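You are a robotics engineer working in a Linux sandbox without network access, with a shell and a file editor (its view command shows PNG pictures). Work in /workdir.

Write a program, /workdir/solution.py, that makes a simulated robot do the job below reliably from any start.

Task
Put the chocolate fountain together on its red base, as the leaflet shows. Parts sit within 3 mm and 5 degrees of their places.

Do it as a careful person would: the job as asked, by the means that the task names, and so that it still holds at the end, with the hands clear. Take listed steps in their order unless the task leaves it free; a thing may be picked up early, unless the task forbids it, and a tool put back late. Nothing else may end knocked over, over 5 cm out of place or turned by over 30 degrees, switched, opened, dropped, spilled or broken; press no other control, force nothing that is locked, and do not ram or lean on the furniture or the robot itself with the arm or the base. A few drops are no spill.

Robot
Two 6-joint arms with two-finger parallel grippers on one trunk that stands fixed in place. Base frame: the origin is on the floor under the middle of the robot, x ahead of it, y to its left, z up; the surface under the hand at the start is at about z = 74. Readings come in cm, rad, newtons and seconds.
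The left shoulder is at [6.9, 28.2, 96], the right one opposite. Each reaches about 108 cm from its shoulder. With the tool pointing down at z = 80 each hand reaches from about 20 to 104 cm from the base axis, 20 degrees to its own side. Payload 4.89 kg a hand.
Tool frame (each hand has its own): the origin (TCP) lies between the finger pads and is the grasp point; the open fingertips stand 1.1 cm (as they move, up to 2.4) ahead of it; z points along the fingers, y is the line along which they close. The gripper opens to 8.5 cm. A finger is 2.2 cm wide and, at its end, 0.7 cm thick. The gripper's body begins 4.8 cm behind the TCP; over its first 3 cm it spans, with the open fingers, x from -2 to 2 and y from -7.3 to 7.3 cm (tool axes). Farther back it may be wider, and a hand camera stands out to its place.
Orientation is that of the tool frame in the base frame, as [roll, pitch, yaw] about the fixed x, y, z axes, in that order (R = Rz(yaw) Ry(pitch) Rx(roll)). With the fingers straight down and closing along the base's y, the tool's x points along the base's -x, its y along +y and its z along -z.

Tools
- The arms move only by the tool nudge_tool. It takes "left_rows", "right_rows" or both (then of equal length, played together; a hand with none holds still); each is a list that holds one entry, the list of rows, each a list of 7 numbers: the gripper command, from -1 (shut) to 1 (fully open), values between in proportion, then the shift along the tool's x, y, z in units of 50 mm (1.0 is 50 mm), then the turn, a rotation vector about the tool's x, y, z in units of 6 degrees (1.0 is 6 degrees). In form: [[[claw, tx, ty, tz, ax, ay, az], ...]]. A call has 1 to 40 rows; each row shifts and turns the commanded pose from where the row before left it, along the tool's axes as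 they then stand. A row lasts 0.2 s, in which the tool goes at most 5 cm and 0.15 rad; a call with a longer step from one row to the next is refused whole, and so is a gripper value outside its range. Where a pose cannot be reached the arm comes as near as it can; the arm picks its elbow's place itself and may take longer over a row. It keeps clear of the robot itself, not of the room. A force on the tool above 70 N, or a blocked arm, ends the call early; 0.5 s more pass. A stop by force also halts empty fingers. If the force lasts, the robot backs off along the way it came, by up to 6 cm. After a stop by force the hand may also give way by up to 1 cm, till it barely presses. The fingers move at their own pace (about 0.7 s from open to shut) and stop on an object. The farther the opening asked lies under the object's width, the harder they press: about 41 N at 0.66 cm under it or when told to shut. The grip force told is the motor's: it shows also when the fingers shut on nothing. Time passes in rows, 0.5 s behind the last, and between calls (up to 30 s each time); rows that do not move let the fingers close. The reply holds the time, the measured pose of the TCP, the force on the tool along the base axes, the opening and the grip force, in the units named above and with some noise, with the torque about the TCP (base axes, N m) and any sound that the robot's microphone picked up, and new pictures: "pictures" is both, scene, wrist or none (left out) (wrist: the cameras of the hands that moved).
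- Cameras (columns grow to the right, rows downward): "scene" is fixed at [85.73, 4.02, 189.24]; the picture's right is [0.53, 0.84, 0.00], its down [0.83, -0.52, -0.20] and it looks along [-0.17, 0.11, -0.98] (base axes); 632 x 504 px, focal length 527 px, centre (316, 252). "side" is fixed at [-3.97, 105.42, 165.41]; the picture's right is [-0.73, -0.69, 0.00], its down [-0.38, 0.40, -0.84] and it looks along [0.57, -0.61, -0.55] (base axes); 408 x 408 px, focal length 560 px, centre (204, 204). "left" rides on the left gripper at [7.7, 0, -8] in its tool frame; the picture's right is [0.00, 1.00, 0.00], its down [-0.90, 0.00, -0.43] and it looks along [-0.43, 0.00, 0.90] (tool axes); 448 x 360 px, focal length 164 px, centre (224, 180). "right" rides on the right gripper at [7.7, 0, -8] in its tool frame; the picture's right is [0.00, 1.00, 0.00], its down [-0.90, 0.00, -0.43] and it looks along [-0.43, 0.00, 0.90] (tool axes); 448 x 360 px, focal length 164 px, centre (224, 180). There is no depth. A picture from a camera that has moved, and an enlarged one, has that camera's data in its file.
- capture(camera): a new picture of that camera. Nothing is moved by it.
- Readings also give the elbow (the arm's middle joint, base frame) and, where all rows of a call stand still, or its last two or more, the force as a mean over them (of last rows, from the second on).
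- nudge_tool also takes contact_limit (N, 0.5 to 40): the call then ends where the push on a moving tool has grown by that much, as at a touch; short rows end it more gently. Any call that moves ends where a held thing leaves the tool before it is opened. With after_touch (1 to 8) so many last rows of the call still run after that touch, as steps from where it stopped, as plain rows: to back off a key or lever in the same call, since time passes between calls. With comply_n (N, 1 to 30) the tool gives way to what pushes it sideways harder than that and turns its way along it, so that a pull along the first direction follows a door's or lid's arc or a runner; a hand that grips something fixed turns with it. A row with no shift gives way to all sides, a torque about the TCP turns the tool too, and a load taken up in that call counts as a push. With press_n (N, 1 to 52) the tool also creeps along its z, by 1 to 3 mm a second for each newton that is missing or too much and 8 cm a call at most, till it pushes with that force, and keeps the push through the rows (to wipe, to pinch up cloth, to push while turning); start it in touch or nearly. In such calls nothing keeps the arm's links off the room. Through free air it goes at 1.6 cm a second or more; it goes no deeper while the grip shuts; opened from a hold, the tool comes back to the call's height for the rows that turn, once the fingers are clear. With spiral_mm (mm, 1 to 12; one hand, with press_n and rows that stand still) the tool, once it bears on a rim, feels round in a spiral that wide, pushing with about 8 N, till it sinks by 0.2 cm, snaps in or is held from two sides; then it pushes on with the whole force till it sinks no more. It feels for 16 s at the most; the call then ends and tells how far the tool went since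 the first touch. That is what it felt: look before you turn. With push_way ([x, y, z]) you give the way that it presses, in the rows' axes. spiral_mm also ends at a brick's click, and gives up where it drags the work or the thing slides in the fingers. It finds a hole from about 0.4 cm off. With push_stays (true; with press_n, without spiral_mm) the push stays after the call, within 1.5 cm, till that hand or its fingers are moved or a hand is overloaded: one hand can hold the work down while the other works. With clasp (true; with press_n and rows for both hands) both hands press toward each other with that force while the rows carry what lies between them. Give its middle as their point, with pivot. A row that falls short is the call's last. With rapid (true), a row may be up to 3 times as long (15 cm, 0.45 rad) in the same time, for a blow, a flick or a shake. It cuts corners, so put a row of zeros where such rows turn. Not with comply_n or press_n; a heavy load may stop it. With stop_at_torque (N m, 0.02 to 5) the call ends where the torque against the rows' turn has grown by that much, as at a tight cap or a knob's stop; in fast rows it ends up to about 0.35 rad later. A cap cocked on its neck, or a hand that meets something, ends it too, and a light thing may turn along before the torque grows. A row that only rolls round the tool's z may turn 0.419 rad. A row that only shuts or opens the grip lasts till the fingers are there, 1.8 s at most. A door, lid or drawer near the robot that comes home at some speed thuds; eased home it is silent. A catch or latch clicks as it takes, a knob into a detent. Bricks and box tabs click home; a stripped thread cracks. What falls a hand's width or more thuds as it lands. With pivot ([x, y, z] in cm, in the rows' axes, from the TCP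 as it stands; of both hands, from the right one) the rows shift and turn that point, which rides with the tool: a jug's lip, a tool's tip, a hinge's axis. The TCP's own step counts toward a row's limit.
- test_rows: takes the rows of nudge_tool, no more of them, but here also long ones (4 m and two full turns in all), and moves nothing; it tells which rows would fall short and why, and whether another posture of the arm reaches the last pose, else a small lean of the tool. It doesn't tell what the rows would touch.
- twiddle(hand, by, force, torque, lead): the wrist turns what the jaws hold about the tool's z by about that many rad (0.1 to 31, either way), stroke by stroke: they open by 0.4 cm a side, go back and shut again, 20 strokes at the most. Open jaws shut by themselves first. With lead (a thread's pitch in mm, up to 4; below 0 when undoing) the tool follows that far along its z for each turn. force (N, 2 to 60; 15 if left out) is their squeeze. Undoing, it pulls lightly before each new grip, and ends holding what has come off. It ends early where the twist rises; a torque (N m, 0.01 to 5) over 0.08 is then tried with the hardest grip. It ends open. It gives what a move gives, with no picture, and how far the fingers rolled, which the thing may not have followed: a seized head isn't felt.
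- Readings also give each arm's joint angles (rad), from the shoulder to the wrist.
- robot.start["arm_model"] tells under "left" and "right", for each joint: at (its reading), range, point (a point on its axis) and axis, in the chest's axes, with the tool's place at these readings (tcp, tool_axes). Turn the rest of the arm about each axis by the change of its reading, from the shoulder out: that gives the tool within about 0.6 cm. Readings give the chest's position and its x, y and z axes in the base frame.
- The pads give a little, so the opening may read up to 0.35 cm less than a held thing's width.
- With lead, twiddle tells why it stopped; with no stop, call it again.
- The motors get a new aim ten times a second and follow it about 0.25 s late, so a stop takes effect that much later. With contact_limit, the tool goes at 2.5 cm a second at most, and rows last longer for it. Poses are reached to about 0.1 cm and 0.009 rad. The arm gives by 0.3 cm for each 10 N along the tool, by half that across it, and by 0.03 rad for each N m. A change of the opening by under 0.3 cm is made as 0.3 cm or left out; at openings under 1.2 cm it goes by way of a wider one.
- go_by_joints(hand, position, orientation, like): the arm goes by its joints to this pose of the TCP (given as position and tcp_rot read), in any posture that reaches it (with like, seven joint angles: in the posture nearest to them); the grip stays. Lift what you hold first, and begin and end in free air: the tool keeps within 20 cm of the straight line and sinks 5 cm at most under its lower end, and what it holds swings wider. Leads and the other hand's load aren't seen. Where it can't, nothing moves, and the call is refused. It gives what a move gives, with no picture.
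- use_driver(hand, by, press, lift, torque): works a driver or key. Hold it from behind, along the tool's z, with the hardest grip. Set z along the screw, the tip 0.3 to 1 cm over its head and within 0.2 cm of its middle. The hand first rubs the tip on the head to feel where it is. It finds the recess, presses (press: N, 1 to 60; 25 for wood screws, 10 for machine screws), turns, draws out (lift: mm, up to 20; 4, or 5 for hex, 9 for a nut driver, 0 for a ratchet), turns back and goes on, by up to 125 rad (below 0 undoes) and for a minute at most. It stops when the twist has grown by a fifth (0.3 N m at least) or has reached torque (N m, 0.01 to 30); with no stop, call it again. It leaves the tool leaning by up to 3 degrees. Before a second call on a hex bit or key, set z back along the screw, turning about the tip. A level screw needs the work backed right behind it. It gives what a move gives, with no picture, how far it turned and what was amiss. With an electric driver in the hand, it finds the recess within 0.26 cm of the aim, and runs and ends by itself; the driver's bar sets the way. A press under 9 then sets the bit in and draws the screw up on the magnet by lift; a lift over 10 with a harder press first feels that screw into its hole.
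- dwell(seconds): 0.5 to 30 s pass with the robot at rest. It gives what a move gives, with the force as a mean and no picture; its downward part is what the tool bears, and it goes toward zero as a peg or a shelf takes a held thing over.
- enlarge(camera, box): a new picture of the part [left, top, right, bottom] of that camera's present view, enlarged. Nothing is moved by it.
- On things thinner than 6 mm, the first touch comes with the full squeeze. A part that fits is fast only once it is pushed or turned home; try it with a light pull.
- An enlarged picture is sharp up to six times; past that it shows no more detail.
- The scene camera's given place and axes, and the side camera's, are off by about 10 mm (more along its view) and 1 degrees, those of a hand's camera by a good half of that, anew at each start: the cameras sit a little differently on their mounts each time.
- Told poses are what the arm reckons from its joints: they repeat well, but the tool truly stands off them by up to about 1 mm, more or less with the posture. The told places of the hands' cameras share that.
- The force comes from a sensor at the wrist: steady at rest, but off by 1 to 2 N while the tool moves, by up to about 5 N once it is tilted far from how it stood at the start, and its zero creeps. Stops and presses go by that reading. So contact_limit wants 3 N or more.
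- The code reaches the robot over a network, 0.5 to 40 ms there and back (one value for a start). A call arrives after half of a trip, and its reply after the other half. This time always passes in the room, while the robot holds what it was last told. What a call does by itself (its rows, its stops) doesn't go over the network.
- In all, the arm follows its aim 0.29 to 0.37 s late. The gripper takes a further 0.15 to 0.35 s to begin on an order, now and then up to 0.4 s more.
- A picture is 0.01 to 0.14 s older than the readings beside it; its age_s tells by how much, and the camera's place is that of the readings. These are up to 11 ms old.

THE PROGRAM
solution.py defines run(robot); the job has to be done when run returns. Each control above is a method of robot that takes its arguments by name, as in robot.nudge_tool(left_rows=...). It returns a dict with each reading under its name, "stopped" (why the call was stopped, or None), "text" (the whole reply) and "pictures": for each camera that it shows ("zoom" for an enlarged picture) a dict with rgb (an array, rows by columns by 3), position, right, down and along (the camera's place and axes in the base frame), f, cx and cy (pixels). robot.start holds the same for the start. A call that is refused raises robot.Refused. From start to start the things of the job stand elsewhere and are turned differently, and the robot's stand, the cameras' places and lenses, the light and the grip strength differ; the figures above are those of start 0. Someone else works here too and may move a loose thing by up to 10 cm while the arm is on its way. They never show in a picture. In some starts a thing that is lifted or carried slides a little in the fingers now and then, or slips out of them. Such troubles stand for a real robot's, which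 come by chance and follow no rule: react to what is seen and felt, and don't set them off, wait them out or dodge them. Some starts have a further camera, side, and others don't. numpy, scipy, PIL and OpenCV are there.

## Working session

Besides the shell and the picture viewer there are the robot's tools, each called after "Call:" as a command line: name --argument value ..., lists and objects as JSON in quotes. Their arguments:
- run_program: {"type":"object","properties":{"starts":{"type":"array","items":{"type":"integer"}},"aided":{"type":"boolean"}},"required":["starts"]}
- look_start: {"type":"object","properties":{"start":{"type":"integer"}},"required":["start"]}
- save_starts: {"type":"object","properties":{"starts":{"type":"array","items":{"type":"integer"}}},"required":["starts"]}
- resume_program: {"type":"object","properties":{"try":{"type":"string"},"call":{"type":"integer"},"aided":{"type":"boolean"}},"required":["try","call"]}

Start 0 reads:
t: 0.0
left_position: [59.5, 32.16, 107.76]
left_tcp_rot: [3.142, -0.002, -3.138]
left_wrist_force: [0.0, 0.0, 0.0]
left_ft_torque: [0.0, 0.0, 0.0]
left_opening: 8.51
left_gripper_force: 0.0
left_joint angles: [-0.066, 0.096, 0.0, 1.637, 1.731, 1.571, -0.065]
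left_elbow: [10.07, 41.6, 138.29]
right_position: [53.86, -15.57, 103.22]
right_tcp_rot: [3.141, 0.0, -3.141]
right_wrist_force: [0.0, 0.0, 0.0]
right_ft_torque: [0.0, 0.0, 0.0]
right_opening: 8.51
right_gripper_force: 0.1
right_joint angles: [0.257, 0.126, 0.0, 1.723, 1.848, 1.571, 0.257]
right_elbow: [10.92, -40.0, 138.18]
chest position: [0.03, -0.01, 95.99]
chest axes: [[1.0, 0.0, 0.0], [0.0, 1.0, 0.0], [0.0, 0.0, 1.0]]
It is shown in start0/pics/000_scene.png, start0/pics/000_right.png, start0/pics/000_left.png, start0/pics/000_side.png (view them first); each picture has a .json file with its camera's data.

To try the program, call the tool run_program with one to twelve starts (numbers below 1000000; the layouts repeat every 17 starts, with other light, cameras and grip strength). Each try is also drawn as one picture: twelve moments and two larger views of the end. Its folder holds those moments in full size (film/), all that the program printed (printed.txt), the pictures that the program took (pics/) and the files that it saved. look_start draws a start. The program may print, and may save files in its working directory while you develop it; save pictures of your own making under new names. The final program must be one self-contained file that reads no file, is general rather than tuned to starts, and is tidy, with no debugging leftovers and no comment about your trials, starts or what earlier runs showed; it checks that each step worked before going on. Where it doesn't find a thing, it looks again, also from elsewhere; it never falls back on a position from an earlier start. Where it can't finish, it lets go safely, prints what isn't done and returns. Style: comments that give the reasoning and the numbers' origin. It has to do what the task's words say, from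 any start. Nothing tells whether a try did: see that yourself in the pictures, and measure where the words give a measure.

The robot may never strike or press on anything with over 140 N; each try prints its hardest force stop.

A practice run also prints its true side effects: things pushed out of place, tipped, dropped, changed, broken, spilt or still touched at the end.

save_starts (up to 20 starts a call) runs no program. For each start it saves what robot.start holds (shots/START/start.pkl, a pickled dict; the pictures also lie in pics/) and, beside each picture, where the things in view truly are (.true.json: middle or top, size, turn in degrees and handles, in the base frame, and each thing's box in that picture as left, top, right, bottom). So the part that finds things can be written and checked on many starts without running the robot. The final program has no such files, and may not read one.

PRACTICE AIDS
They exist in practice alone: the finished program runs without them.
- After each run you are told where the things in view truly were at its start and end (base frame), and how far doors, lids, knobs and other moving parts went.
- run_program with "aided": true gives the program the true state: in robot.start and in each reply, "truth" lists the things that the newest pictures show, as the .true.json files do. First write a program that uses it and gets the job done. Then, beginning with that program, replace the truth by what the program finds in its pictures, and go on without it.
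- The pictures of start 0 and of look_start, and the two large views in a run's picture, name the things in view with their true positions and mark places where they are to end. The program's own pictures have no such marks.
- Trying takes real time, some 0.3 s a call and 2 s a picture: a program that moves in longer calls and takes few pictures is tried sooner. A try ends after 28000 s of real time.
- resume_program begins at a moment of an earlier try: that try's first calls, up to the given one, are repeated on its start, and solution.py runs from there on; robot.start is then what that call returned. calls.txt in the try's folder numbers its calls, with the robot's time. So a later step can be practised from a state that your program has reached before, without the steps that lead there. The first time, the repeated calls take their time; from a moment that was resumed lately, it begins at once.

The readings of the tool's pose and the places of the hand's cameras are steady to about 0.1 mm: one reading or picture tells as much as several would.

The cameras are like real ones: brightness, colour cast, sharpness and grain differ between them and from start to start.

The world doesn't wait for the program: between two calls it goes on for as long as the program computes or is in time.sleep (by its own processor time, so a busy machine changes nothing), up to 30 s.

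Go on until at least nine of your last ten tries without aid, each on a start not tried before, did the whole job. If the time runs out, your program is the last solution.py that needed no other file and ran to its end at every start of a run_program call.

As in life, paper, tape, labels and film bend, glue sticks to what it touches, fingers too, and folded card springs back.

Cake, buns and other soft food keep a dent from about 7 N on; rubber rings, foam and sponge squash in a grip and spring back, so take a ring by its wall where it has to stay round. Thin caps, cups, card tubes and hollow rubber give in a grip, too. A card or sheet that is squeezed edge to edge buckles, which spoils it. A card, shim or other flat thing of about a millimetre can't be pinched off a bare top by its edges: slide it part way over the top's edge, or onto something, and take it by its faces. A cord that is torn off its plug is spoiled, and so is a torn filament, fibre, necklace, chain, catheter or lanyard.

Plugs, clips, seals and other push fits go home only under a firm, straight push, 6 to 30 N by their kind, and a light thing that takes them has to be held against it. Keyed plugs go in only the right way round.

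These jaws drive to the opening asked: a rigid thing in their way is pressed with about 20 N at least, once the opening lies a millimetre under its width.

```bash
cd /workdir; ls -laR . | head -50; cat start0/pics/*.json; nproc; free -g
```

```text
.:
total 16
drwxr-xr-x  4 agent agent 4096 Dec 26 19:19 .
drwxr-xr-x 22 root  root  4096 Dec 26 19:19 ..
drwxr-xr-x  2 agent agent 4096 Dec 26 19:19 pics
drwxr-xr-x  3 agent agent 4096 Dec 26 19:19 start0

./pics:
total 8
drwxr-xr-x 2 agent agent 4096 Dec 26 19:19 .
drwxr-xr-x 4 agent agent 4096 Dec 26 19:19 ..

./start0:
total 12
drwxr-xr-x 3 agent agent 4096 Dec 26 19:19 .
drwxr-xr-x 4 agent agent 4096 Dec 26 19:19 ..
drwxr-xr-x 2 agent agent 4096 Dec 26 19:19 pics

./start0/pics:
total 1192
drwxr-xr-x 2 agent agent   4096 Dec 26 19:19 .
drwxr-xr-x 3 agent agent   4096 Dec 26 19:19 ..
-rw-r--r-- 1 agent agent    192 Jan  1  1970 000_left.json
-rw-r--r-- 1 agent agent 243745 Jan  1  1970 000_left.png
-rw-r--r-- 1 agent agent    194 Jan  1  1970 000_right.json
-rw-r--r-- 1 agent agent 241865 Jan  1  1970 000_right.png
-rw-r--r-- 1 agent agent    191 Jan  1  1970 000_scene.json
-rw-r--r-- 1 agent agent 429299 Jan  1  1970 000_scene.png
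-rw-r--r-- 1 agent agent    196 Jan  1  1970 000_side.json
-rw-r--r-- 1 agent agent 274089 Jan  1  1970 000_side.png
{"position": [51.72, 32.21, 115.7], "right": [-0.0043, 1.0, 0.0006], "down": [0.9034, 0.0037, 0.4288], "along": [0.4288, 0.0023, -0.9034], "f": 164.3, "cx": 224.0, "cy": 180.0, "age_s": 0.122}{"position": [46.14, -15.59, 111.18], "right": [-0.0016, 1.0, 0.0004], "down": [0.9027, 0.0013, 0.4302], "along": [0.4302, 0.0011, -0.9027], "f": 164.3, "cx": 224.0, "cy": 180.0, "age_s": 0.094}{"position": [85.73, 4.02, 189.24], "right": [0.5347, 0.845, 0.0], "down": [0.8273, -0.5235, -0.2039], "along": [-0.1723, 0.109, -0.979], "f": 526.7, "cx": 316.0, "cy": 252.0, "age_s": 0.116}{"position": [-3.97, 105.42, 165.41], "right": [-0.727, -0.6866, 0.0], "down": [-0.3752, 0.3973, -0.8375], "along": [0.575, -0.6089, -0.5465], "f": 560.5, "cx": 204.0, "cy": 204.0, "age_s": 0.117}2
               total        used        free      shared  buff/cache   available
Mem:               3           0           3           0           0           3
Swap:              0           0           0
```

View /workdir/start0/pics/000_scene.png

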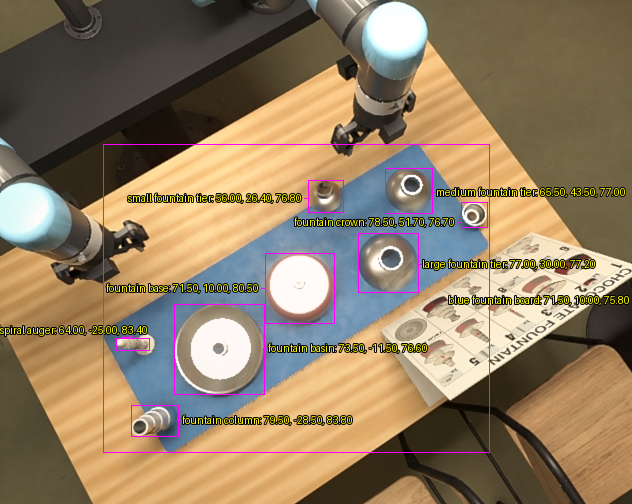

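View /workdir/start0/pics/000_right.png

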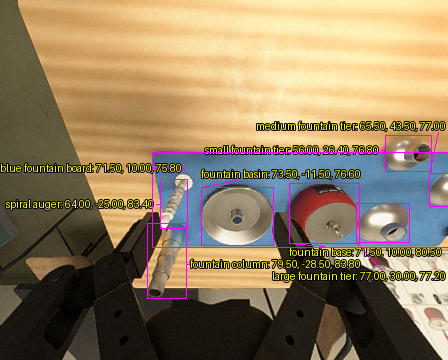

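View /workdir/start0/pics/000_left.png

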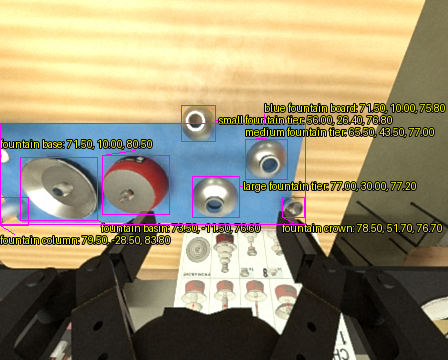

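View /workdir/start0/pics/000_side.png

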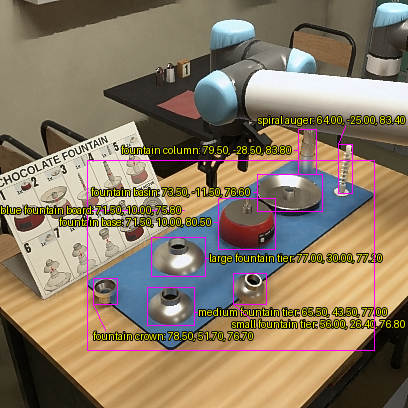

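Call:
save_starts --starts '[0,1,2,3,4,5,6,7,8,9,10,11,12,13,14,15,16]'

```text
shots/0: start.pkl, pics/000_scene.true.json, pics/000_right.true.json, pics/000_left.true.json, pics/000_side.true.json
shots/1: start.pkl, pics/000_scene.true.json, pics/000_right.true.json, pics/000_left.true.json, pics/000_side.true.json
shots/2: start.pkl, pics/000_scene.true.json, pics/000_right.true.json, pics/000_left.true.json, pics/000_side.true.json
shots/3: start.pkl, pics/000_scene.true.json, pics/000_right.true.json, pics/000_left.true.json, pics/000_side.true.json
shots/4: start.pkl, pics/000_scene.true.json, pics/000_right.true.json, pics/000_left.true.json, pics/000_side.true.json
shots/5: start.pkl, pics/000_scene.true.json, pics/000_right.true.json, pics/000_left.true.json, pics/000_side.true.json
shots/6: start.pkl, pics/000_scene.true.json, pics/000_right.true.json, pics/000_left.true.json, pics/000_side.true.json
shots/7: start.pkl, pics/000_scene.true.json, pics/000_right.true.json, pics/000_left.true.json, pics/000_side.true.json
shots/8: start.pkl, pics/000_scene.true.json, pics/000_right.true.json, pics/000_left.true.json, pics/000_side.true.json
shots/9: start.pkl, pics/000_scene.true.json, pics/000_right.true.json, pics/000_left.true.json, pics/000_side.true.json
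shots/10: start.pkl, pics/000_scene.true.json, pics/000_right.true.json, pics/000_left.true.json, pics/000_side.true.json
shots/11: start.pkl, pics/000_scene.true.json, pics/000_right.true.json, pics/000_left.true.json, pics/000_side.true.json
shots/12: start.pkl, pics/000_scene.true.json, pics/000_right.true.json, pics/000_left.true.json, pics/000_side.true.json
shots/13: start.pkl, pics/000_scene.true.json, pics/000_right.true.json, pics/000_left.true.json, pics/000_side.true.json
shots/14: start.pkl, pics/000_scene.true.json, pics/000_right.true.json, pics/000_left.true.json, pics/000_side.true.json
shots/15: start.pkl, pics/000_scene.true.json, pics/000_right.true.json, pics/000_left.true.json, pics/000_side.true.json
shots/16: start.pkl, pics/000_scene.true.json, pics/000_right.true.json, pics/000_left.true.json, pics/000_side.true.json
```

```bash
cd /workdir; ls -R shots | head -40; python3 -c "
import pickle,pprint
s=pickle.load(open('shots/0/start.pkl','rb'))
for k,v in s.items():
    if k=='pictures':
        for c,p in v.items(): print(c,{a:(b if a!='rgb' else b.shape) for a,b in p.items()})
    else: print(k,v)
"; cat shots/0/pics/*scene*.true.json; python3 --version; pip list 2>/dev/null
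```

```text
shots:
0
1
10
11
12
13
14
15
16
2
3
4
5
6
7
8
9

shots/0:
pics
start.pkl

shots/0/pics:
000_left.json
000_left.png
000_left.true.json
000_right.json
000_right.png
000_right.true.json
000_scene.json
000_scene.png
000_scene.true.json
000_side.json
000_side.png
000_side.true.json

shots/1:
pics
start.pkl
stopped None
text t: 0.0
left_position: [59.5, 32.16, 107.76]
left_tcp_rot: [3.142, -0.002, -3.138]
left_wrist_force: [0.0, 0.0, 0.0]
left_ft_torque: [0.0, 0.0, 0.0]
left_opening: 8.51
left_gripper_force: 0.0
left_joint angles: [-0.066, 0.096, 0.0, 1.637, 1.731, 1.571, -0.065]
left_elbow: [10.07, 41.6, 138.29]
right_position: [53.86, -15.57, 103.22]
right_tcp_rot: [3.141, 0.0, -3.141]
right_wrist_force: [0.0, 0.0, 0.0]
right_ft_torque: [0.0, 0.0, 0.0]
right_opening: 8.51
right_gripper_force: 0.1
right_joint angles: [0.257, 0.126, 0.0, 1.723, 1.848, 1.571, 0.257]
right_elbow: [10.92, -40.0, 138.18]
chest position: [0.03, -0.01, 95.99]
chest axes: [[1.0, 0.0, 0.0], [0.0, 1.0, 0.0], [0.0, 0.0, 1.0]]
t 0.0
left_position [59.5, 32.16, 107.76]
left_tcp_rot [3.142, -0.002, -3.138]
left_wrist_force [0.0, 0.0, 0.0]
left_ft_torque [0.0, 0.0, 0.0]
left_opening 8.51
left_gripper_force 0.0
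left_joint angles [-0.066, 0.096, 0.0, 1.637, 1.731, 1.571, -0.065]
left_elbow [10.07, 41.6, 138.29]
right_position [53.86, -15.57, 103.22]
right_tcp_rot [3.141, 0.0, -3.141]
right_wrist_force [0.0, 0.0, 0.0]
right_ft_torque [0.0, 0.0, 0.0]
right_opening 8.51
right_gripper_force 0.1
right_joint angles [0.257, 0.126, 0.0, 1.723, 1.848, 1.571, 0.257]
right_elbow [10.92, -40.0, 138.18]
chest position [0.03, -0.01, 95.99]
chest axes [[1.0, 0.0, 0.0], [0.0, 1.0, 0.0], [0.0, 0.0, 1.0]]
scene {'position': array([ 85.73,   4.02, 189.24]), 'right': array([0.5347, 0.845 , 0.    ]), 'down': array([ 0.8273, -0.5235, -0.2039]), 'along': array([-0.1723,  0.109 , -0.979 ]), 'f': 526.7, 'cx': 316.0, 'cy': 252.0, 'age_s': 0.116, 'rgb': (504, 632, 3)}
right {'position': array([ 46.14, -15.59, 111.18]), 'right': array([-1.6e-03,  1.0e+00,  4.0e-04]), 'down': array([0.9027, 0.0013, 0.4302]), 'along': array([ 0.4302,  0.0011, -0.9027]), 'f': 164.3, 'cx': 224.0, 'cy': 180.0, 'age_s': 0.094, 'rgb': (360, 448, 3)}
left {'position': array([ 51.72,  32.21, 115.7 ]), 'right': array([-4.3e-03,  1.0e+00,  6.0e-04]), 'down': array([0.9034, 0.0037, 0.4288]), 'along': array([ 0.4288,  0.0023, -0.9034]), 'f': 164.3, 'cx': 224.0, 'cy': 180.0, 'age_s': 0.122, 'rgb': (360, 448, 3)}
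side {'position': array([ -3.97, 105.42, 165.41]), 'right': array([-0.727 , -0.6866,  0.    ]), 'down': array([-0.3752,  0.3973, -0.8375]), 'along': array([ 0.575 , -0.6089, -0.5465]), 'f': 560.5, 'cx': 204.0, 'cy': 204.0, 'age_s': 0.117, 'rgb': (408, 408, 3)}
arm_model {'left': {'at': [-0.06702, 0.09582, 0.0, 1.63729, 1.73189, 1.57097, -0.06423], 'range': [[-2.96706, 2.96706], [-1.65806, 1.95477], [0.0, 0.0], [0.03491, 2.86234], [-1.15192, 4.76475], [-2.96706, 2.96706], [-3.05433, 3.05433]], 'point': [[6.0, 42.0, 0.0], [6.93, 28.23, 0.0], [6.93, 28.23, 0.0], [10.1, 41.57, 42.31], [48.7, 44.17, 35.98], [49.55, 31.49, 35.98], [59.52, 32.17, 25.97]], 'axis': [[0.0, 0.0, -1.0], [-0.067, 0.9978, 0.0], [0.0, 0.0, 0.0], [-0.067, 0.9978, 0.0], [0.067, -0.9978, 0.0], [0.9978, 0.067, -0.001], [0.001, -0.0002, 1.0]], 'slides': [False, False, False, False, False, False, False], 'tcp': [59.5, 32.17, 11.76], 'tool_axes': [[-1.0, -0.0029, 0.001], [-0.0029, 1.0, 0.0002], [-0.001, 0.0002, -1.0]]}, 'right': {'at': [0.25709, 0.12497, 0.0, 1.72334, 1.84865, 1.5708, 0.25726], 'range': [[-2.96706, 2.96706], [-1.65806, 1.95477], [0.0, 0.0], [0.03491, 2.86234], [-1.15192, 4.76475], [-2.96706, 2.96706], [-3.05433, 3.05433]], 'point': [[6.0, -42.0, 0.0], [2.49, -28.65, 0.0], [2.49, -28.65, 0.0], [10.95, -39.98, 42.17], [47.41, -30.39, 31.43], [44.18, -18.11, 31.43], [53.85, -15.56, 21.43]], 'axis': [[0.0, 0.0, 1.0], [-0.2543, 0.9671, 0.0], [0.0, 0.0, 0.0], [-0.2543, 0.9671, 0.0], [0.2543, -0.9671, 0.0], [-0.9671, -0.2543, -0.0003], [0.0004, 0.0, -1.0]], 'slides': [False, False, False, False, False, False, False], 'tcp': [53.86, -15.56, 7.23], 'tool_axes': [[-1.0, 0.0001, -0.0004], [0.0001, 1.0, 0.0], [0.0004, 0.0, -1.0]]}}
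{"time_s": 0.0, "things": [{"name": "fountain base", "centre": [71.5, 10.0, 80.5], "size": [15.2, 15.2, 11.0], "yaw": -90.0, "tilt": 0, "foot_top_z": [75.0, 86.0], "box": [265, 253, 334, 323]}, {"name": "fountain basin", "centre": [73.5, -11.5, 76.6], "size": [18.4, 18.4, 3.2], "yaw": -90.0, "tilt": 0, "foot_top_z": [75.0, 78.2], "box": [174, 304, 264, 394]}, {"name": "spiral auger", "centre": [64.0, -25.0, 83.4], "size": [2.1, 2.1, 15.6], "yaw": -90.0, "tilt": 0, "foot_top_z": [75.6, 91.2], "box": [116, 338, 149, 350]}, {"name": "fountain column", "centre": [79.5, -28.5, 83.8], "size": [4.9, 4.9, 17.6], "yaw": 165.0, "tilt": 0, "foot_top_z": [75.0, 92.6], "box": [131, 405, 178, 436]}, {"name": "large fountain tier", "centre": [77.0, 30.0, 77.2], "size": [13.6, 13.6, 4.5], "yaw": -90.0, "tilt": 0, "foot_top_z": [75.0, 79.5], "box": [358, 233, 418, 292]}, {"name": "medium fountain tier", "centre": [65.5, 43.5, 77.0], "size": [10.8, 10.8, 4.1], "yaw": -90.0, "tilt": 0, "foot_top_z": [75.0, 79.1], "box": [385, 168, 432, 213]}, {"name": "small fountain tier", "centre": [56.0, 26.4, 76.8], "size": [8.2, 8.2, 3.7], "yaw": -171.0, "tilt": 14, "foot_top_z": [73.8, 79.7], "box": [308, 180, 343, 212]}, {"name": "fountain crown", "centre": [78.5, 51.7, 76.7], "size": [5.4, 5.4, 3.5], "yaw": -131.0, "tilt": 0, "foot_top_z": [75.0, 78.5], "box": [461, 202, 487, 227]}, {"name": "blue fountain board", "centre": [71.5, 10.0, 75.8], "size": [84.0, 30.0, 3.6], "yaw": -90.0, "tilt": 0, "foot_top_z": [74.0, 77.6], "box": [103, 144, 489, 452]}]}Python 3.13.15
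```

```bash
cd /workdir; python3 -c "
import json,pickle
for i in range(17):
    s=pickle.load(open(f'shots/{i}/start.pkl','rb'))
    print('---',i,s['left_position'],s['right_position'],s['chest position'],list(s['pictures']), s['pictures']['scene']['position'], s['pictures']['scene']['f'], s['pictures']['left']['f'])
    th={}
    for c in ['scene','left','right','side']:
        try:
            for t in json.load(open(f'shots/{i}/pics/000_{c}.true.json'))['things']: th[t['name']]=t
        except Exception as e: print(e)
    for t in th.values(): print('   ',t['name'],t['centre'],t['size'],t['yaw'],t['tilt'],t['foot_top_z'], {k:v for k,v in t.items() if k not in ('name','centre','size','yaw','tilt','foot_top_z','box')})
"; python3 -c "import cv2,scipy,numpy;print(cv2.__version__,scipy.__version__,numpy.__version__)"
```

```text
--- 0 [59.5, 32.16, 107.76] [53.86, -15.57, 103.22] [0.03, -0.01, 95.99] ['scene', 'right', 'left', 'side'] [ 85.73   4.02 189.24] 526.7 164.3
    fountain base [71.5, 10.0, 80.5] [15.2, 15.2, 11.0] -90.0 0 [75.0, 86.0] {}
    fountain basin [73.5, -11.5, 76.6] [18.4, 18.4, 3.2] -90.0 0 [75.0, 78.2] {}
    spiral auger [64.0, -25.0, 83.4] [2.1, 2.1, 15.6] -90.0 0 [75.6, 91.2] {}
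    fountain column [79.5, -28.5, 83.8] [4.9, 4.9, 17.6] 165.0 0 [75.0, 92.6] {}
    large fountain tier [77.0, 30.0, 77.2] [13.6, 13.6, 4.5] -90.0 0 [75.0, 79.5] {}
    medium fountain tier [65.5, 43.5, 77.0] [10.8, 10.8, 4.1] -90.0 0 [75.0, 79.1] {}
    small fountain tier [56.0, 26.4, 76.8] [8.2, 8.2, 3.7] -171.0 14 [73.8, 79.7] {}
    fountain crown [78.5, 51.7, 76.7] [5.4, 5.4, 3.5] -131.0 0 [75.0, 78.5] {}
    blue fountain board [71.5, 10.0, 75.8] [84.0, 30.0, 3.6] -90.0 0 [74.0, 77.6] {}
--- 1 [53.83, 30.33, 106.0] [54.99, -11.06, 101.84] [-0.01, 0.0, 95.99] ['scene', 'right', 'left', 'side'] [ 59.95  -0.92 185.19] 489.4 164.3
    fountain base [64.6, 12.7, 80.5] [15.2, 15.2, 11.0] 87.0 0 [75.0, 86.0] {}
    fountain basin [61.1, -8.5, 76.6] [18.4, 18.4, 3.2] 180.0 0 [75.0, 78.2] {}
    spiral auger [56.8, -25.1, 83.4] [2.1, 2.1, 15.6] -91.0 0 [75.6, 91.2] {}
    fountain column [77.0, -11.9, 83.8] [4.9, 4.9, 17.6] -155.0 0 [75.0, 92.6] {}
    large fountain tier [70.8, 29.6, 77.2] [13.6, 13.6, 4.5] -91.0 0 [75.0, 79.5] {}
    medium fountain tier [60.7, 48.2, 77.0] [10.8, 10.8, 4.1] -117.0 0 [75.0, 79.1] {}
    small fountain tier [48.7, 30.7, 76.6] [8.2, 8.2, 3.7] 110.0 11 [73.8, 79.4] {}
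    fountain crown [76.3, 53.0, 76.3] [5.4, 5.4, 3.5] 78.0 20 [73.6, 79.0] {}
    blue fountain board [64.9, 9.7, 75.8] [84.0, 30.0, 3.6] -91.0 0 [74.0, 77.6] {}
--- 2 [58.32, 34.23, 104.65] [56.38, -20.21, 107.3] [0.0, -0.0, 96.0] ['scene', 'right', 'left', 'side'] [ 13.88  28.07 227.65] 692.4 164.3
    fountain base [68.5, 3.3, 80.5] [15.2, 15.2, 11.0] -178.0 0 [75.0, 86.0] {}
    fountain basin [63.5, -16.5, 76.6] [18.4, 18.4, 3.2] -90.0 0 [75.0, 78.2] {}
    spiral auger [54.0, -30.0, 83.4] [2.1, 2.1, 15.6] -90.0 0 [75.6, 91.2] {}
    fountain column [59.6, -51.1, 76.3] [4.9, 4.9, 17.6] 5.0 94 [72.8, 79.7] {}
    large fountain tier [65.6, 22.8, 77.2] [13.6, 13.6, 4.5] -175.0 0 [75.0, 79.5] {}
    medium fountain tier [55.5, 45.7, 77.0] [10.8, 10.8, 4.1] -118.0 0 [75.0, 79.1] {}
    small fountain tier [49.9, 25.8, 76.8] [8.2, 8.2, 3.7] 89.0 0 [75.0, 78.7] {}
    fountain crown [72.7, 45.9, 76.7] [5.4, 5.4, 3.5] 62.0 0 [75.0, 78.5] {}
    fountain leaflet [89.4, 36.1, 87.3] [42.0, 19.3, 26.5] -90.0 0 [74.0, 100.5] {}
    blue fountain board [61.5, 5.0, 75.8] [84.0, 30.0, 3.6] -90.0 0 [74.0, 77.6] {}
--- 3 [48.39, 41.23, 102.97] [55.27, -9.1, 109.71] [-0.01, -0.0, 96.01] ['scene', 'right', 'left', 'side'] [ 92.85  -5.22 198.97] 408.9 164.3
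    fountain base [66.6, 16.4, 80.5] [15.2, 15.2, 11.0] 38.0 0 [75.0, 86.0] {}
    fountain basin [68.0, -6.2, 76.6] [18.4, 18.4, 3.2] -91.0 0 [75.0, 78.2] {}
    spiral auger [58.3, -19.6, 83.4] [2.1, 2.1, 15.6] -91.0 0 [75.6, 91.2] {}
    fountain column [88.7, -39.0, 76.3] [4.9, 4.9, 17.6] 23.0 94 [72.2, 80.3] {}
    large fountain tier [71.9, 35.3, 77.2] [13.6, 13.6, 4.5] -91.0 0 [75.0, 79.5] {}
    medium fountain tier [60.6, 48.9, 77.0] [10.8, 10.8, 4.1] -91.0 0 [75.0, 79.1] {}
    small fountain tier [59.0, 37.1, 76.8] [8.2, 8.2, 3.7] -176.0 0 [75.0, 78.7] {}
    fountain crown [77.8, 59.7, 75.7] [5.4, 5.4, 3.5] -48.0 0 [74.0, 77.5] {}
    blue fountain board [66.2, 15.3, 75.8] [84.0, 30.0, 3.6] -91.0 0 [74.0, 77.6] {}
--- 4 [64.64, 37.21, 112.37] [55.19, -9.7, 108.92] [-0.0, 0.01, 96.0] ['scene', 'right', 'left', 'side'] [ 61.93  29.97 224.81] 555.7 164.3
    fountain base [73.0, 9.6, 80.5] [15.2, 15.2, 11.0] 74.0 0 [75.0, 86.0] {}
    fountain basin [73.7, -12.8, 76.6] [18.4, 18.4, 3.2] -90.0 0 [75.0, 78.2] {}
    spiral auger [64.2, -26.3, 83.4] [2.1, 2.1, 15.6] -90.0 0 [75.6, 91.2] {}
    fountain column [74.6, -28.4, 83.8] [4.9, 4.9, 17.6] 28.0 0 [75.0, 92.6] {}
    large fountain tier [77.1, 28.8, 77.2] [13.6, 13.6, 4.5] -90.0 0 [75.0, 79.5] {}
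    medium fountain tier [66.6, 51.2, 77.0] [10.8, 10.8, 4.1] -62.0 10 [73.7, 80.3] {}
    small fountain tier [54.9, 22.8, 76.6] [8.2, 8.2, 3.7] -27.0 11 [73.7, 79.4] {}
    fountain crown [82.1, 43.4, 76.7] [5.4, 5.4, 3.5] 83.0 0 [75.0, 78.5] {}
    blue fountain board [71.6, 8.7, 75.8] [84.0, 30.0, 3.6] -90.0 0 [74.0, 77.6] {}
    fountain leaflet [98.0, 39.0, 87.3] [42.0, 19.3, 26.5] -90.0 0 [74.0, 100.5] {}
--- 5 [67.81, 33.38, 103.14] [52.98, -18.28, 111.48] [0.01, 0.0, 95.99] ['scene', 'right', 'left', 'side'] [ 83.66  32.32 195.64] 422.7 164.3
    fountain base [66.5, 10.0, 80.5] [15.2, 15.2, 11.0] -90.0 0 [75.0, 86.0] {}
    fountain basin [64.0, -9.7, 76.6] [18.4, 18.4, 3.2] 80.0 0 [75.0, 78.2] {}
    spiral auger [59.0, -25.0, 83.4] [2.1, 2.1, 15.6] -90.0 0 [75.6, 91.2] {}
    fountain column [95.9, -26.1, 76.2] [4.9, 4.9, 17.6] -95.0 94 [72.1, 80.3] {}
    large fountain tier [72.0, 30.0, 77.2] [13.6, 13.6, 4.5] -90.0 0 [75.0, 79.5] {}
    medium fountain tier [63.5, 48.0, 77.0] [10.8, 10.8, 4.1] 83.0 0 [75.0, 79.1] {}
    small fountain tier [50.2, 21.8, 76.6] [8.2, 8.2, 3.7] -147.0 11 [73.7, 79.5] {}
    fountain crown [77.6, 53.7, 76.3] [5.4, 5.4, 3.5] 104.0 19 [73.6, 79.0] {}
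    fountain leaflet [93.0, 39.0, 87.3] [42.0, 19.3, 26.5] -90.0 0 [74.0, 100.5] {}
    blue fountain board [66.5, 10.0, 75.8] [84.0, 30.0, 3.6] -90.0 0 [74.0, 77.6] {}
--- 6 [67.09, 30.8, 106.54] [65.65, -25.36, 109.26] [0.0, 0.01, 96.01] ['scene', 'right', 'left', 'side'] [ 26.72  -4.42 189.19] 639.8 164.3
    fountain base [68.3, 0.5, 80.5] [15.2, 15.2, 11.0] -179.0 0 [75.0, 86.0] {}
    fountain basin [63.5, -21.5, 76.6] [18.4, 18.4, 3.2] -90.0 0 [75.0, 78.2] {}
    spiral auger [54.0, -35.0, 83.4] [2.1, 2.1, 15.6] -90.0 0 [75.6, 91.2] {}
    fountain column [61.7, -37.4, 83.8] [4.9, 4.9, 17.6] -139.0 0 [75.0, 92.6] {}
    large fountain tier [67.0, 20.0, 77.2] [13.6, 13.6, 4.5] -90.0 0 [75.0, 79.5] {}
    medium fountain tier [55.5, 33.5, 77.0] [10.8, 10.8, 4.1] -90.0 0 [75.0, 79.1] {}
    small fountain tier [47.4, 21.8, 76.8] [8.2, 8.2, 3.7] 105.0 0 [75.0, 78.7] {}
    fountain crown [66.4, 41.0, 76.7] [5.4, 5.4, 3.5] -62.0 0 [75.0, 78.5] {}
    fountain leaflet [87.8, 30.2, 87.3] [42.0, 19.3, 26.5] -90.0 0 [74.0, 100.5] {}
    blue fountain board [61.5, 0.0, 75.8] [84.0, 30.0, 3.6] -90.0 0 [74.0, 77.6] {}
--- 7 [63.62, 36.22, 109.84] [65.27, -22.6, 103.29] [0.01, 0.01, 96.0] ['scene', 'right', 'left', 'side'] [ 75.93  19.81 193.89] 374.3 164.3
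    fountain base [78.0, 3.9, 80.5] [15.2, 15.2, 11.0] -15.0 0 [75.0, 86.0] {}
    fountain basin [75.0, -16.1, 76.6] [18.4, 18.4, 3.2] -92.0 0 [75.0, 78.2] {}
    spiral auger [65.0, -29.2, 83.4] [2.1, 2.1, 15.6] -92.0 0 [75.6, 91.2] {}
    fountain column [74.1, -32.3, 83.8] [4.9, 4.9, 17.6] -155.0 0 [75.0, 92.6] {}
    large fountain tier [77.9, 22.5, 77.2] [13.6, 13.6, 4.5] -94.0 0 [75.0, 79.5] {}
    medium fountain tier [71.4, 44.2, 77.0] [10.8, 10.8, 4.1] -26.0 0 [75.0, 79.1] {}
    small fountain tier [56.4, 28.9, 76.4] [8.2, 8.2, 3.7] 165.0 8 [73.9, 78.9] {}
    fountain crown [84.7, 43.5, 76.7] [5.4, 5.4, 3.5] -75.0 0 [75.0, 78.5] {}
    blue fountain board [73.7, 5.5, 75.8] [84.0, 30.0, 3.6] -92.0 0 [74.0, 77.6] {}
--- 8 [53.03, 18.16, 111.65] [60.94, -33.42, 104.39] [0.0, -0.0, 96.0] ['scene', 'right', 'left', 'side'] [ 19.55 -11.88 185.29] 612.6 164.3
    fountain base [65.4, -2.8, 80.5] [15.2, 15.2, 11.0] 180.0 0 [75.0, 86.0] {}
    fountain basin [72.3, -24.4, 76.6] [18.4, 18.4, 3.2] 119.0 0 [75.0, 78.2] {}
    spiral auger [54.0, -35.0, 83.4] [2.1, 2.1, 15.6] -90.0 0 [75.6, 91.2] {}
    fountain column [56.7, -41.8, 83.8] [4.9, 4.9, 17.6] -25.0 0 [75.0, 92.6] {}
    large fountain tier [67.0, 20.0, 77.2] [13.6, 13.6, 4.5] -90.0 0 [75.0, 79.5] {}
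    medium fountain tier [55.5, 33.5, 77.0] [10.8, 10.8, 4.1] -90.0 0 [75.0, 79.1] {}
    small fountain tier [42.6, -12.4, 76.4] [8.2, 8.2, 3.7] -54.0 7 [73.8, 78.9] {}
    fountain crown [69.3, 44.0, 76.2] [5.4, 5.4, 3.5] 87.0 17 [73.7, 78.7] {}
    blue fountain board [61.5, 0.0, 75.8] [84.0, 30.0, 3.6] -90.0 0 [74.0, 77.6] {}
--- 9 [51.94, 37.64, 112.39] [54.79, -11.99, 105.37] [0.01, -0.01, 96.0] ['scene', 'right', 'left', 'side'] [ 50.04  50.61 180.97] 498.9 164.3
    fountain base [74.6, 14.8, 80.5] [15.2, 15.2, 11.0] -5.0 0 [75.0, 86.0] {}
    fountain basin [71.8, -4.1, 76.6] [18.4, 18.4, 3.2] 92.0 0 [75.0, 78.2] {}
    spiral auger [68.2, -18.5, 83.4] [2.1, 2.1, 15.6] -90.0 0 [75.6, 91.2] {}
    fountain column [89.0, 7.2, 83.8] [4.9, 4.9, 17.6] 81.0 0 [75.0, 92.6] {}
    large fountain tier [76.7, 35.0, 77.2] [13.6, 13.6, 4.5] 116.0 0 [75.0, 79.5] {}
    medium fountain tier [73.9, 53.1, 77.0] [10.8, 10.8, 4.1] -133.0 0 [75.0, 79.1] {}
    small fountain tier [58.7, 33.1, 76.5] [8.2, 8.2, 3.7] 159.0 9 [73.8, 79.2] {}
    fountain crown [86.4, 56.4, 76.7] [5.4, 5.4, 3.5] -75.0 0 [75.0, 78.5] {}
--- 10 [62.45, 45.2, 108.24] [60.3, -21.16, 111.18] [0.01, -0.0, 96.0] ['scene', 'right', 'left', 'side'] [ 54.34  28.22 190.5 ] 410.4 164.3
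    fountain base [68.6, 9.8, 80.5] [15.2, 15.2, 11.0] -82.0 0 [75.0, 86.0] {}
    fountain basin [64.9, -11.6, 76.6] [18.4, 18.4, 3.2] 7.0 0 [75.0, 78.2] {}
    spiral auger [59.0, -25.0, 83.4] [2.1, 2.1, 15.6] -90.0 0 [75.6, 91.2] {}
    fountain column [80.3, -21.8, 83.8] [4.9, 4.9, 17.6] -93.0 0 [75.0, 92.6] {}
    large fountain tier [72.4, 28.3, 77.2] [13.6, 13.6, 4.5] 80.0 0 [75.0, 79.5] {}
    medium fountain tier [60.5, 43.5, 77.0] [10.8, 10.8, 4.1] -90.0 0 [75.0, 79.1] {}
    small fountain tier [48.7, 28.5, 76.4] [8.2, 8.2, 3.7] -142.0 9 [73.7, 79.1] {}
    fountain crown [74.5, 45.0, 76.7] [5.4, 5.4, 3.5] -90.0 0 [75.0, 78.5] {}
    fountain leaflet [92.8, 40.9, 87.3] [42.0, 19.3, 26.5] -90.0 0 [74.0, 100.5] {}
--- 11 [55.67, 44.4, 104.14] [58.87, -8.85, 104.17] [-0.01, -0.01, 95.99] ['scene', 'right', 'left', 'side'] [ 32.8   13.98 184.4 ] 566.4 164.3
    fountain base [70.8, 12.7, 80.5] [15.2, 15.2, 11.0] -173.0 0 [75.0, 86.0] {}
    fountain basin [68.5, -6.5, 76.6] [18.4, 18.4, 3.2] -90.0 0 [75.0, 78.2] {}
    spiral auger [59.0, -20.0, 83.4] [2.1, 2.1, 15.6] -90.0 0 [75.6, 91.2] {}
    fountain column [96.5, -7.5, 76.2] [4.9, 4.9, 17.6] 72.0 94 [72.6, 79.8] {}
    large fountain tier [72.0, 35.0, 77.2] [13.6, 13.6, 4.5] -90.0 0 [75.0, 79.5] {}
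    medium fountain tier [60.5, 48.5, 77.0] [10.8, 10.8, 4.1] -90.0 0 [75.0, 79.1] {}
    small fountain tier [55.0, 26.1, 76.8] [8.2, 8.2, 3.7] -108.0 0 [75.0, 78.7] {}
    fountain crown [75.3, 53.0, 76.7] [5.4, 5.4, 3.5] 51.0 0 [75.0, 78.5] {}
    blue fountain board [66.5, 15.0, 75.8] [84.0, 30.0, 3.6] -90.0 0 [74.0, 77.6] {}
    fountain leaflet [93.0, 44.0, 87.3] [42.0, 19.3, 26.5] -90.0 0 [74.0, 100.5] {}
--- 12 [53.19, 17.79, 109.8] [68.49, -34.38, 103.9] [-0.03, 0.01, 96.01] ['scene', 'right', 'left', 'side'] [ 44.64 -11.92 189.18] 603.6 164.3
    fountain base [84.0, 1.4, 80.5] [15.2, 15.2, 11.0] -86.0 0 [75.0, 86.0] {}
    fountain basin [73.4, -20.7, 76.6] [18.4, 18.4, 3.2] 166.0 0 [75.0, 78.2] {}
    spiral auger [69.0, -35.0, 83.4] [2.1, 2.1, 15.6] -90.0 0 [75.6, 91.2] {}
    fountain column [90.0, -37.3, 83.8] [4.9, 4.9, 17.6] -123.0 0 [75.0, 92.6] {}
    large fountain tier [82.0, 20.0, 77.2] [13.6, 13.6, 4.5] -90.0 0 [75.0, 79.5] {}
    medium fountain tier [73.1, 37.5, 77.0] [10.8, 10.8, 4.1] -83.0 0 [75.0, 79.1] {}
    small fountain tier [60.4, 18.3, 76.7] [8.2, 8.2, 3.7] 18.0 12 [73.8, 79.6] {}
    fountain crown [88.4, 38.0, 76.7] [5.4, 5.4, 3.5] -161.0 0 [75.0, 78.5] {}
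--- 13 [67.3, 32.63, 102.3] [68.36, -30.37, 102.02] [-0.01, -0.0, 96.01] ['scene', 'right', 'left', 'side'] [ 45.55   0.84 190.59] 525.2 164.3
    fountain base [72.2, 4.0, 80.5] [15.2, 15.2, 11.0] 87.0 0 [75.0, 86.0] {}
    fountain basin [78.5, -16.5, 76.6] [18.4, 18.4, 3.2] -90.0 0 [75.0, 78.2] {}
    spiral auger [69.0, -30.0, 83.4] [2.1, 2.1, 15.6] -90.0 0 [75.6, 91.2] {}
    fountain column [83.1, -34.6, 83.8] [4.9, 4.9, 17.6] 98.0 0 [75.0, 92.6] {}
    large fountain tier [82.0, 25.0, 77.2] [13.6, 13.6, 4.5] -90.0 0 [75.0, 79.5] {}
    medium fountain tier [70.5, 38.5, 77.0] [10.8, 10.8, 4.1] -90.0 0 [75.0, 79.1] {}
    small fountain tier [65.0, 19.3, 76.8] [8.2, 8.2, 3.7] -68.0 0 [75.0, 78.7] {}
    fountain crown [80.4, 44.7, 76.7] [5.4, 5.4, 3.5] 5.0 0 [75.0, 78.5] {}
    blue fountain board [76.5, 5.0, 75.8] [84.0, 30.0, 3.6] -90.0 0 [74.0, 77.6] {}
    fountain leaflet [104.1, 36.5, 87.3] [42.0, 19.3, 26.5] -90.0 0 [74.0, 100.5] {}
--- 14 [65.67, 43.39, 107.32] [55.5, -7.95, 111.88] [0.01, 0.0, 96.0] ['scene', 'right', 'left', 'side'] [ 69.97  -9.95 199.32] 342.8 164.3
    fountain base [69.8, 11.1, 80.5] [15.2, 15.2, 11.0] 9.0 0 [75.0, 86.0] {}
    fountain basin [70.8, -10.0, 76.6] [18.4, 18.4, 3.2] -5.0 0 [75.0, 78.2] {}
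    spiral auger [59.0, -25.0, 83.4] [2.1, 2.1, 15.6] -90.0 0 [75.6, 91.2] {}
    fountain column [78.4, -44.8, 76.3] [4.9, 4.9, 17.6] 176.0 94 [72.2, 80.3] {}
    large fountain tier [72.0, 30.0, 77.2] [13.6, 13.6, 4.5] -90.0 0 [75.0, 79.5] {}
    medium fountain tier [61.5, 47.0, 77.0] [10.8, 10.8, 4.1] -32.0 0 [75.0, 79.1] {}
    small fountain tier [53.0, 27.4, 76.8] [8.2, 8.2, 3.7] 167.0 0 [75.0, 78.7] {}
    fountain crown [77.9, 42.0, 76.7] [5.4, 5.4, 3.5] -119.0 0 [75.0, 78.5] {}
    fountain leaflet [93.0, 39.0, 87.3] [42.0, 19.3, 26.5] -90.0 0 [74.0, 100.5] {}
    blue fountain board [66.5, 10.0, 75.8] [84.0, 30.0, 3.6] -90.0 0 [74.0, 77.6] {}
--- 15 [57.9, 35.89, 106.58] [54.43, -13.53, 103.84] [-0.0, -0.01, 95.99] ['scene', 'right', 'left', 'side'] [ 93.36 -12.38 187.82] 437.5 164.3
    fountain base [69.9, 12.6, 80.5] [15.2, 15.2, 11.0] -116.0 0 [75.0, 86.0] {}
    fountain basin [67.9, -10.5, 76.6] [18.4, 18.4, 3.2] -91.0 0 [75.0, 78.2] {}
    spiral auger [58.1, -23.9, 83.4] [2.1, 2.1, 15.6] -91.0 0 [75.6, 91.2] {}
    fountain column [95.3, -23.0, 76.2] [4.9, 4.9, 17.6] 89.0 94 [72.6, 79.8] {}
    large fountain tier [72.0, 30.9, 77.2] [13.6, 13.6, 4.5] -91.0 0 [75.0, 79.5] {}
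    medium fountain tier [60.7, 44.6, 77.0] [10.8, 10.8, 4.1] -91.0 0 [75.0, 79.1] {}
    small fountain tier [55.1, 30.1, 76.8] [8.2, 8.2, 3.7] -178.0 0 [75.0, 78.7] {}
    fountain crown [72.6, 46.0, 76.7] [5.4, 5.4, 3.5] -56.0 0 [75.0, 78.5] {}
    blue fountain board [66.2, 11.0, 75.8] [84.0, 30.0, 3.6] -91.0 0 [74.0, 77.6] {}
    fountain leaflet [93.6, 38.9, 87.3] [42.0, 19.3, 26.5] -89.0 0 [74.0, 100.5] {}
--- 16 [51.58, 32.35, 105.25] [54.87, -11.32, 105.01] [-0.0, 0.02, 95.99] ['scene', 'right', 'left', 'side'] [ 15.8   -5.51 216.84] 692.4 164.3
    fountain base [76.5, 10.0, 80.5] [15.2, 15.2, 11.0] -90.0 0 [75.0, 86.0] {}
    fountain basin [78.5, -11.5, 76.6] [18.4, 18.4, 3.2] -90.0 0 [75.0, 78.2] {}
    spiral auger [69.0, -25.0, 83.4] [2.1, 2.1, 15.6] -90.0 0 [75.6, 91.2] {}
    fountain column [86.1, -25.8, 83.8] [4.9, 4.9, 17.6] -7.0 0 [75.0, 92.6] {}
    large fountain tier [82.4, 25.9, 77.2] [13.6, 13.6, 4.5] -90.0 0 [75.0, 79.5] {}
    medium fountain tier [70.5, 43.5, 77.0] [10.8, 10.8, 4.1] -90.0 0 [75.0, 79.1] {}
    small fountain tier [57.7, 24.8, 76.4] [8.2, 8.2, 3.7] 110.0 8 [73.8, 78.9] {}
    fountain crown [81.1, 47.8, 76.7] [5.4, 5.4, 3.5] 162.0 0 [75.0, 78.5] {}
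    blue fountain board [76.5, 10.0, 75.8] [84.0, 30.0, 3.6] -90.0 0 [74.0, 77.6] {}
4.12.0 1.16.1 2.3.5
```

```bash
cd /workdir; python3 -c "
from PIL import Image
for k,rng in enumerate([range(0,6),range(6,12),range(12,17)]):
    W=Image.new('RGB',(632*3,504*2))
    for j,i in enumerate(rng):
        W.paste(Image.open(f'shots/{i}/pics/000_scene.png'),(632*(j%3),504*(j//3)))
    W.save(f'pics/scenes{k}.png')
"
```

```text
(no output)
```

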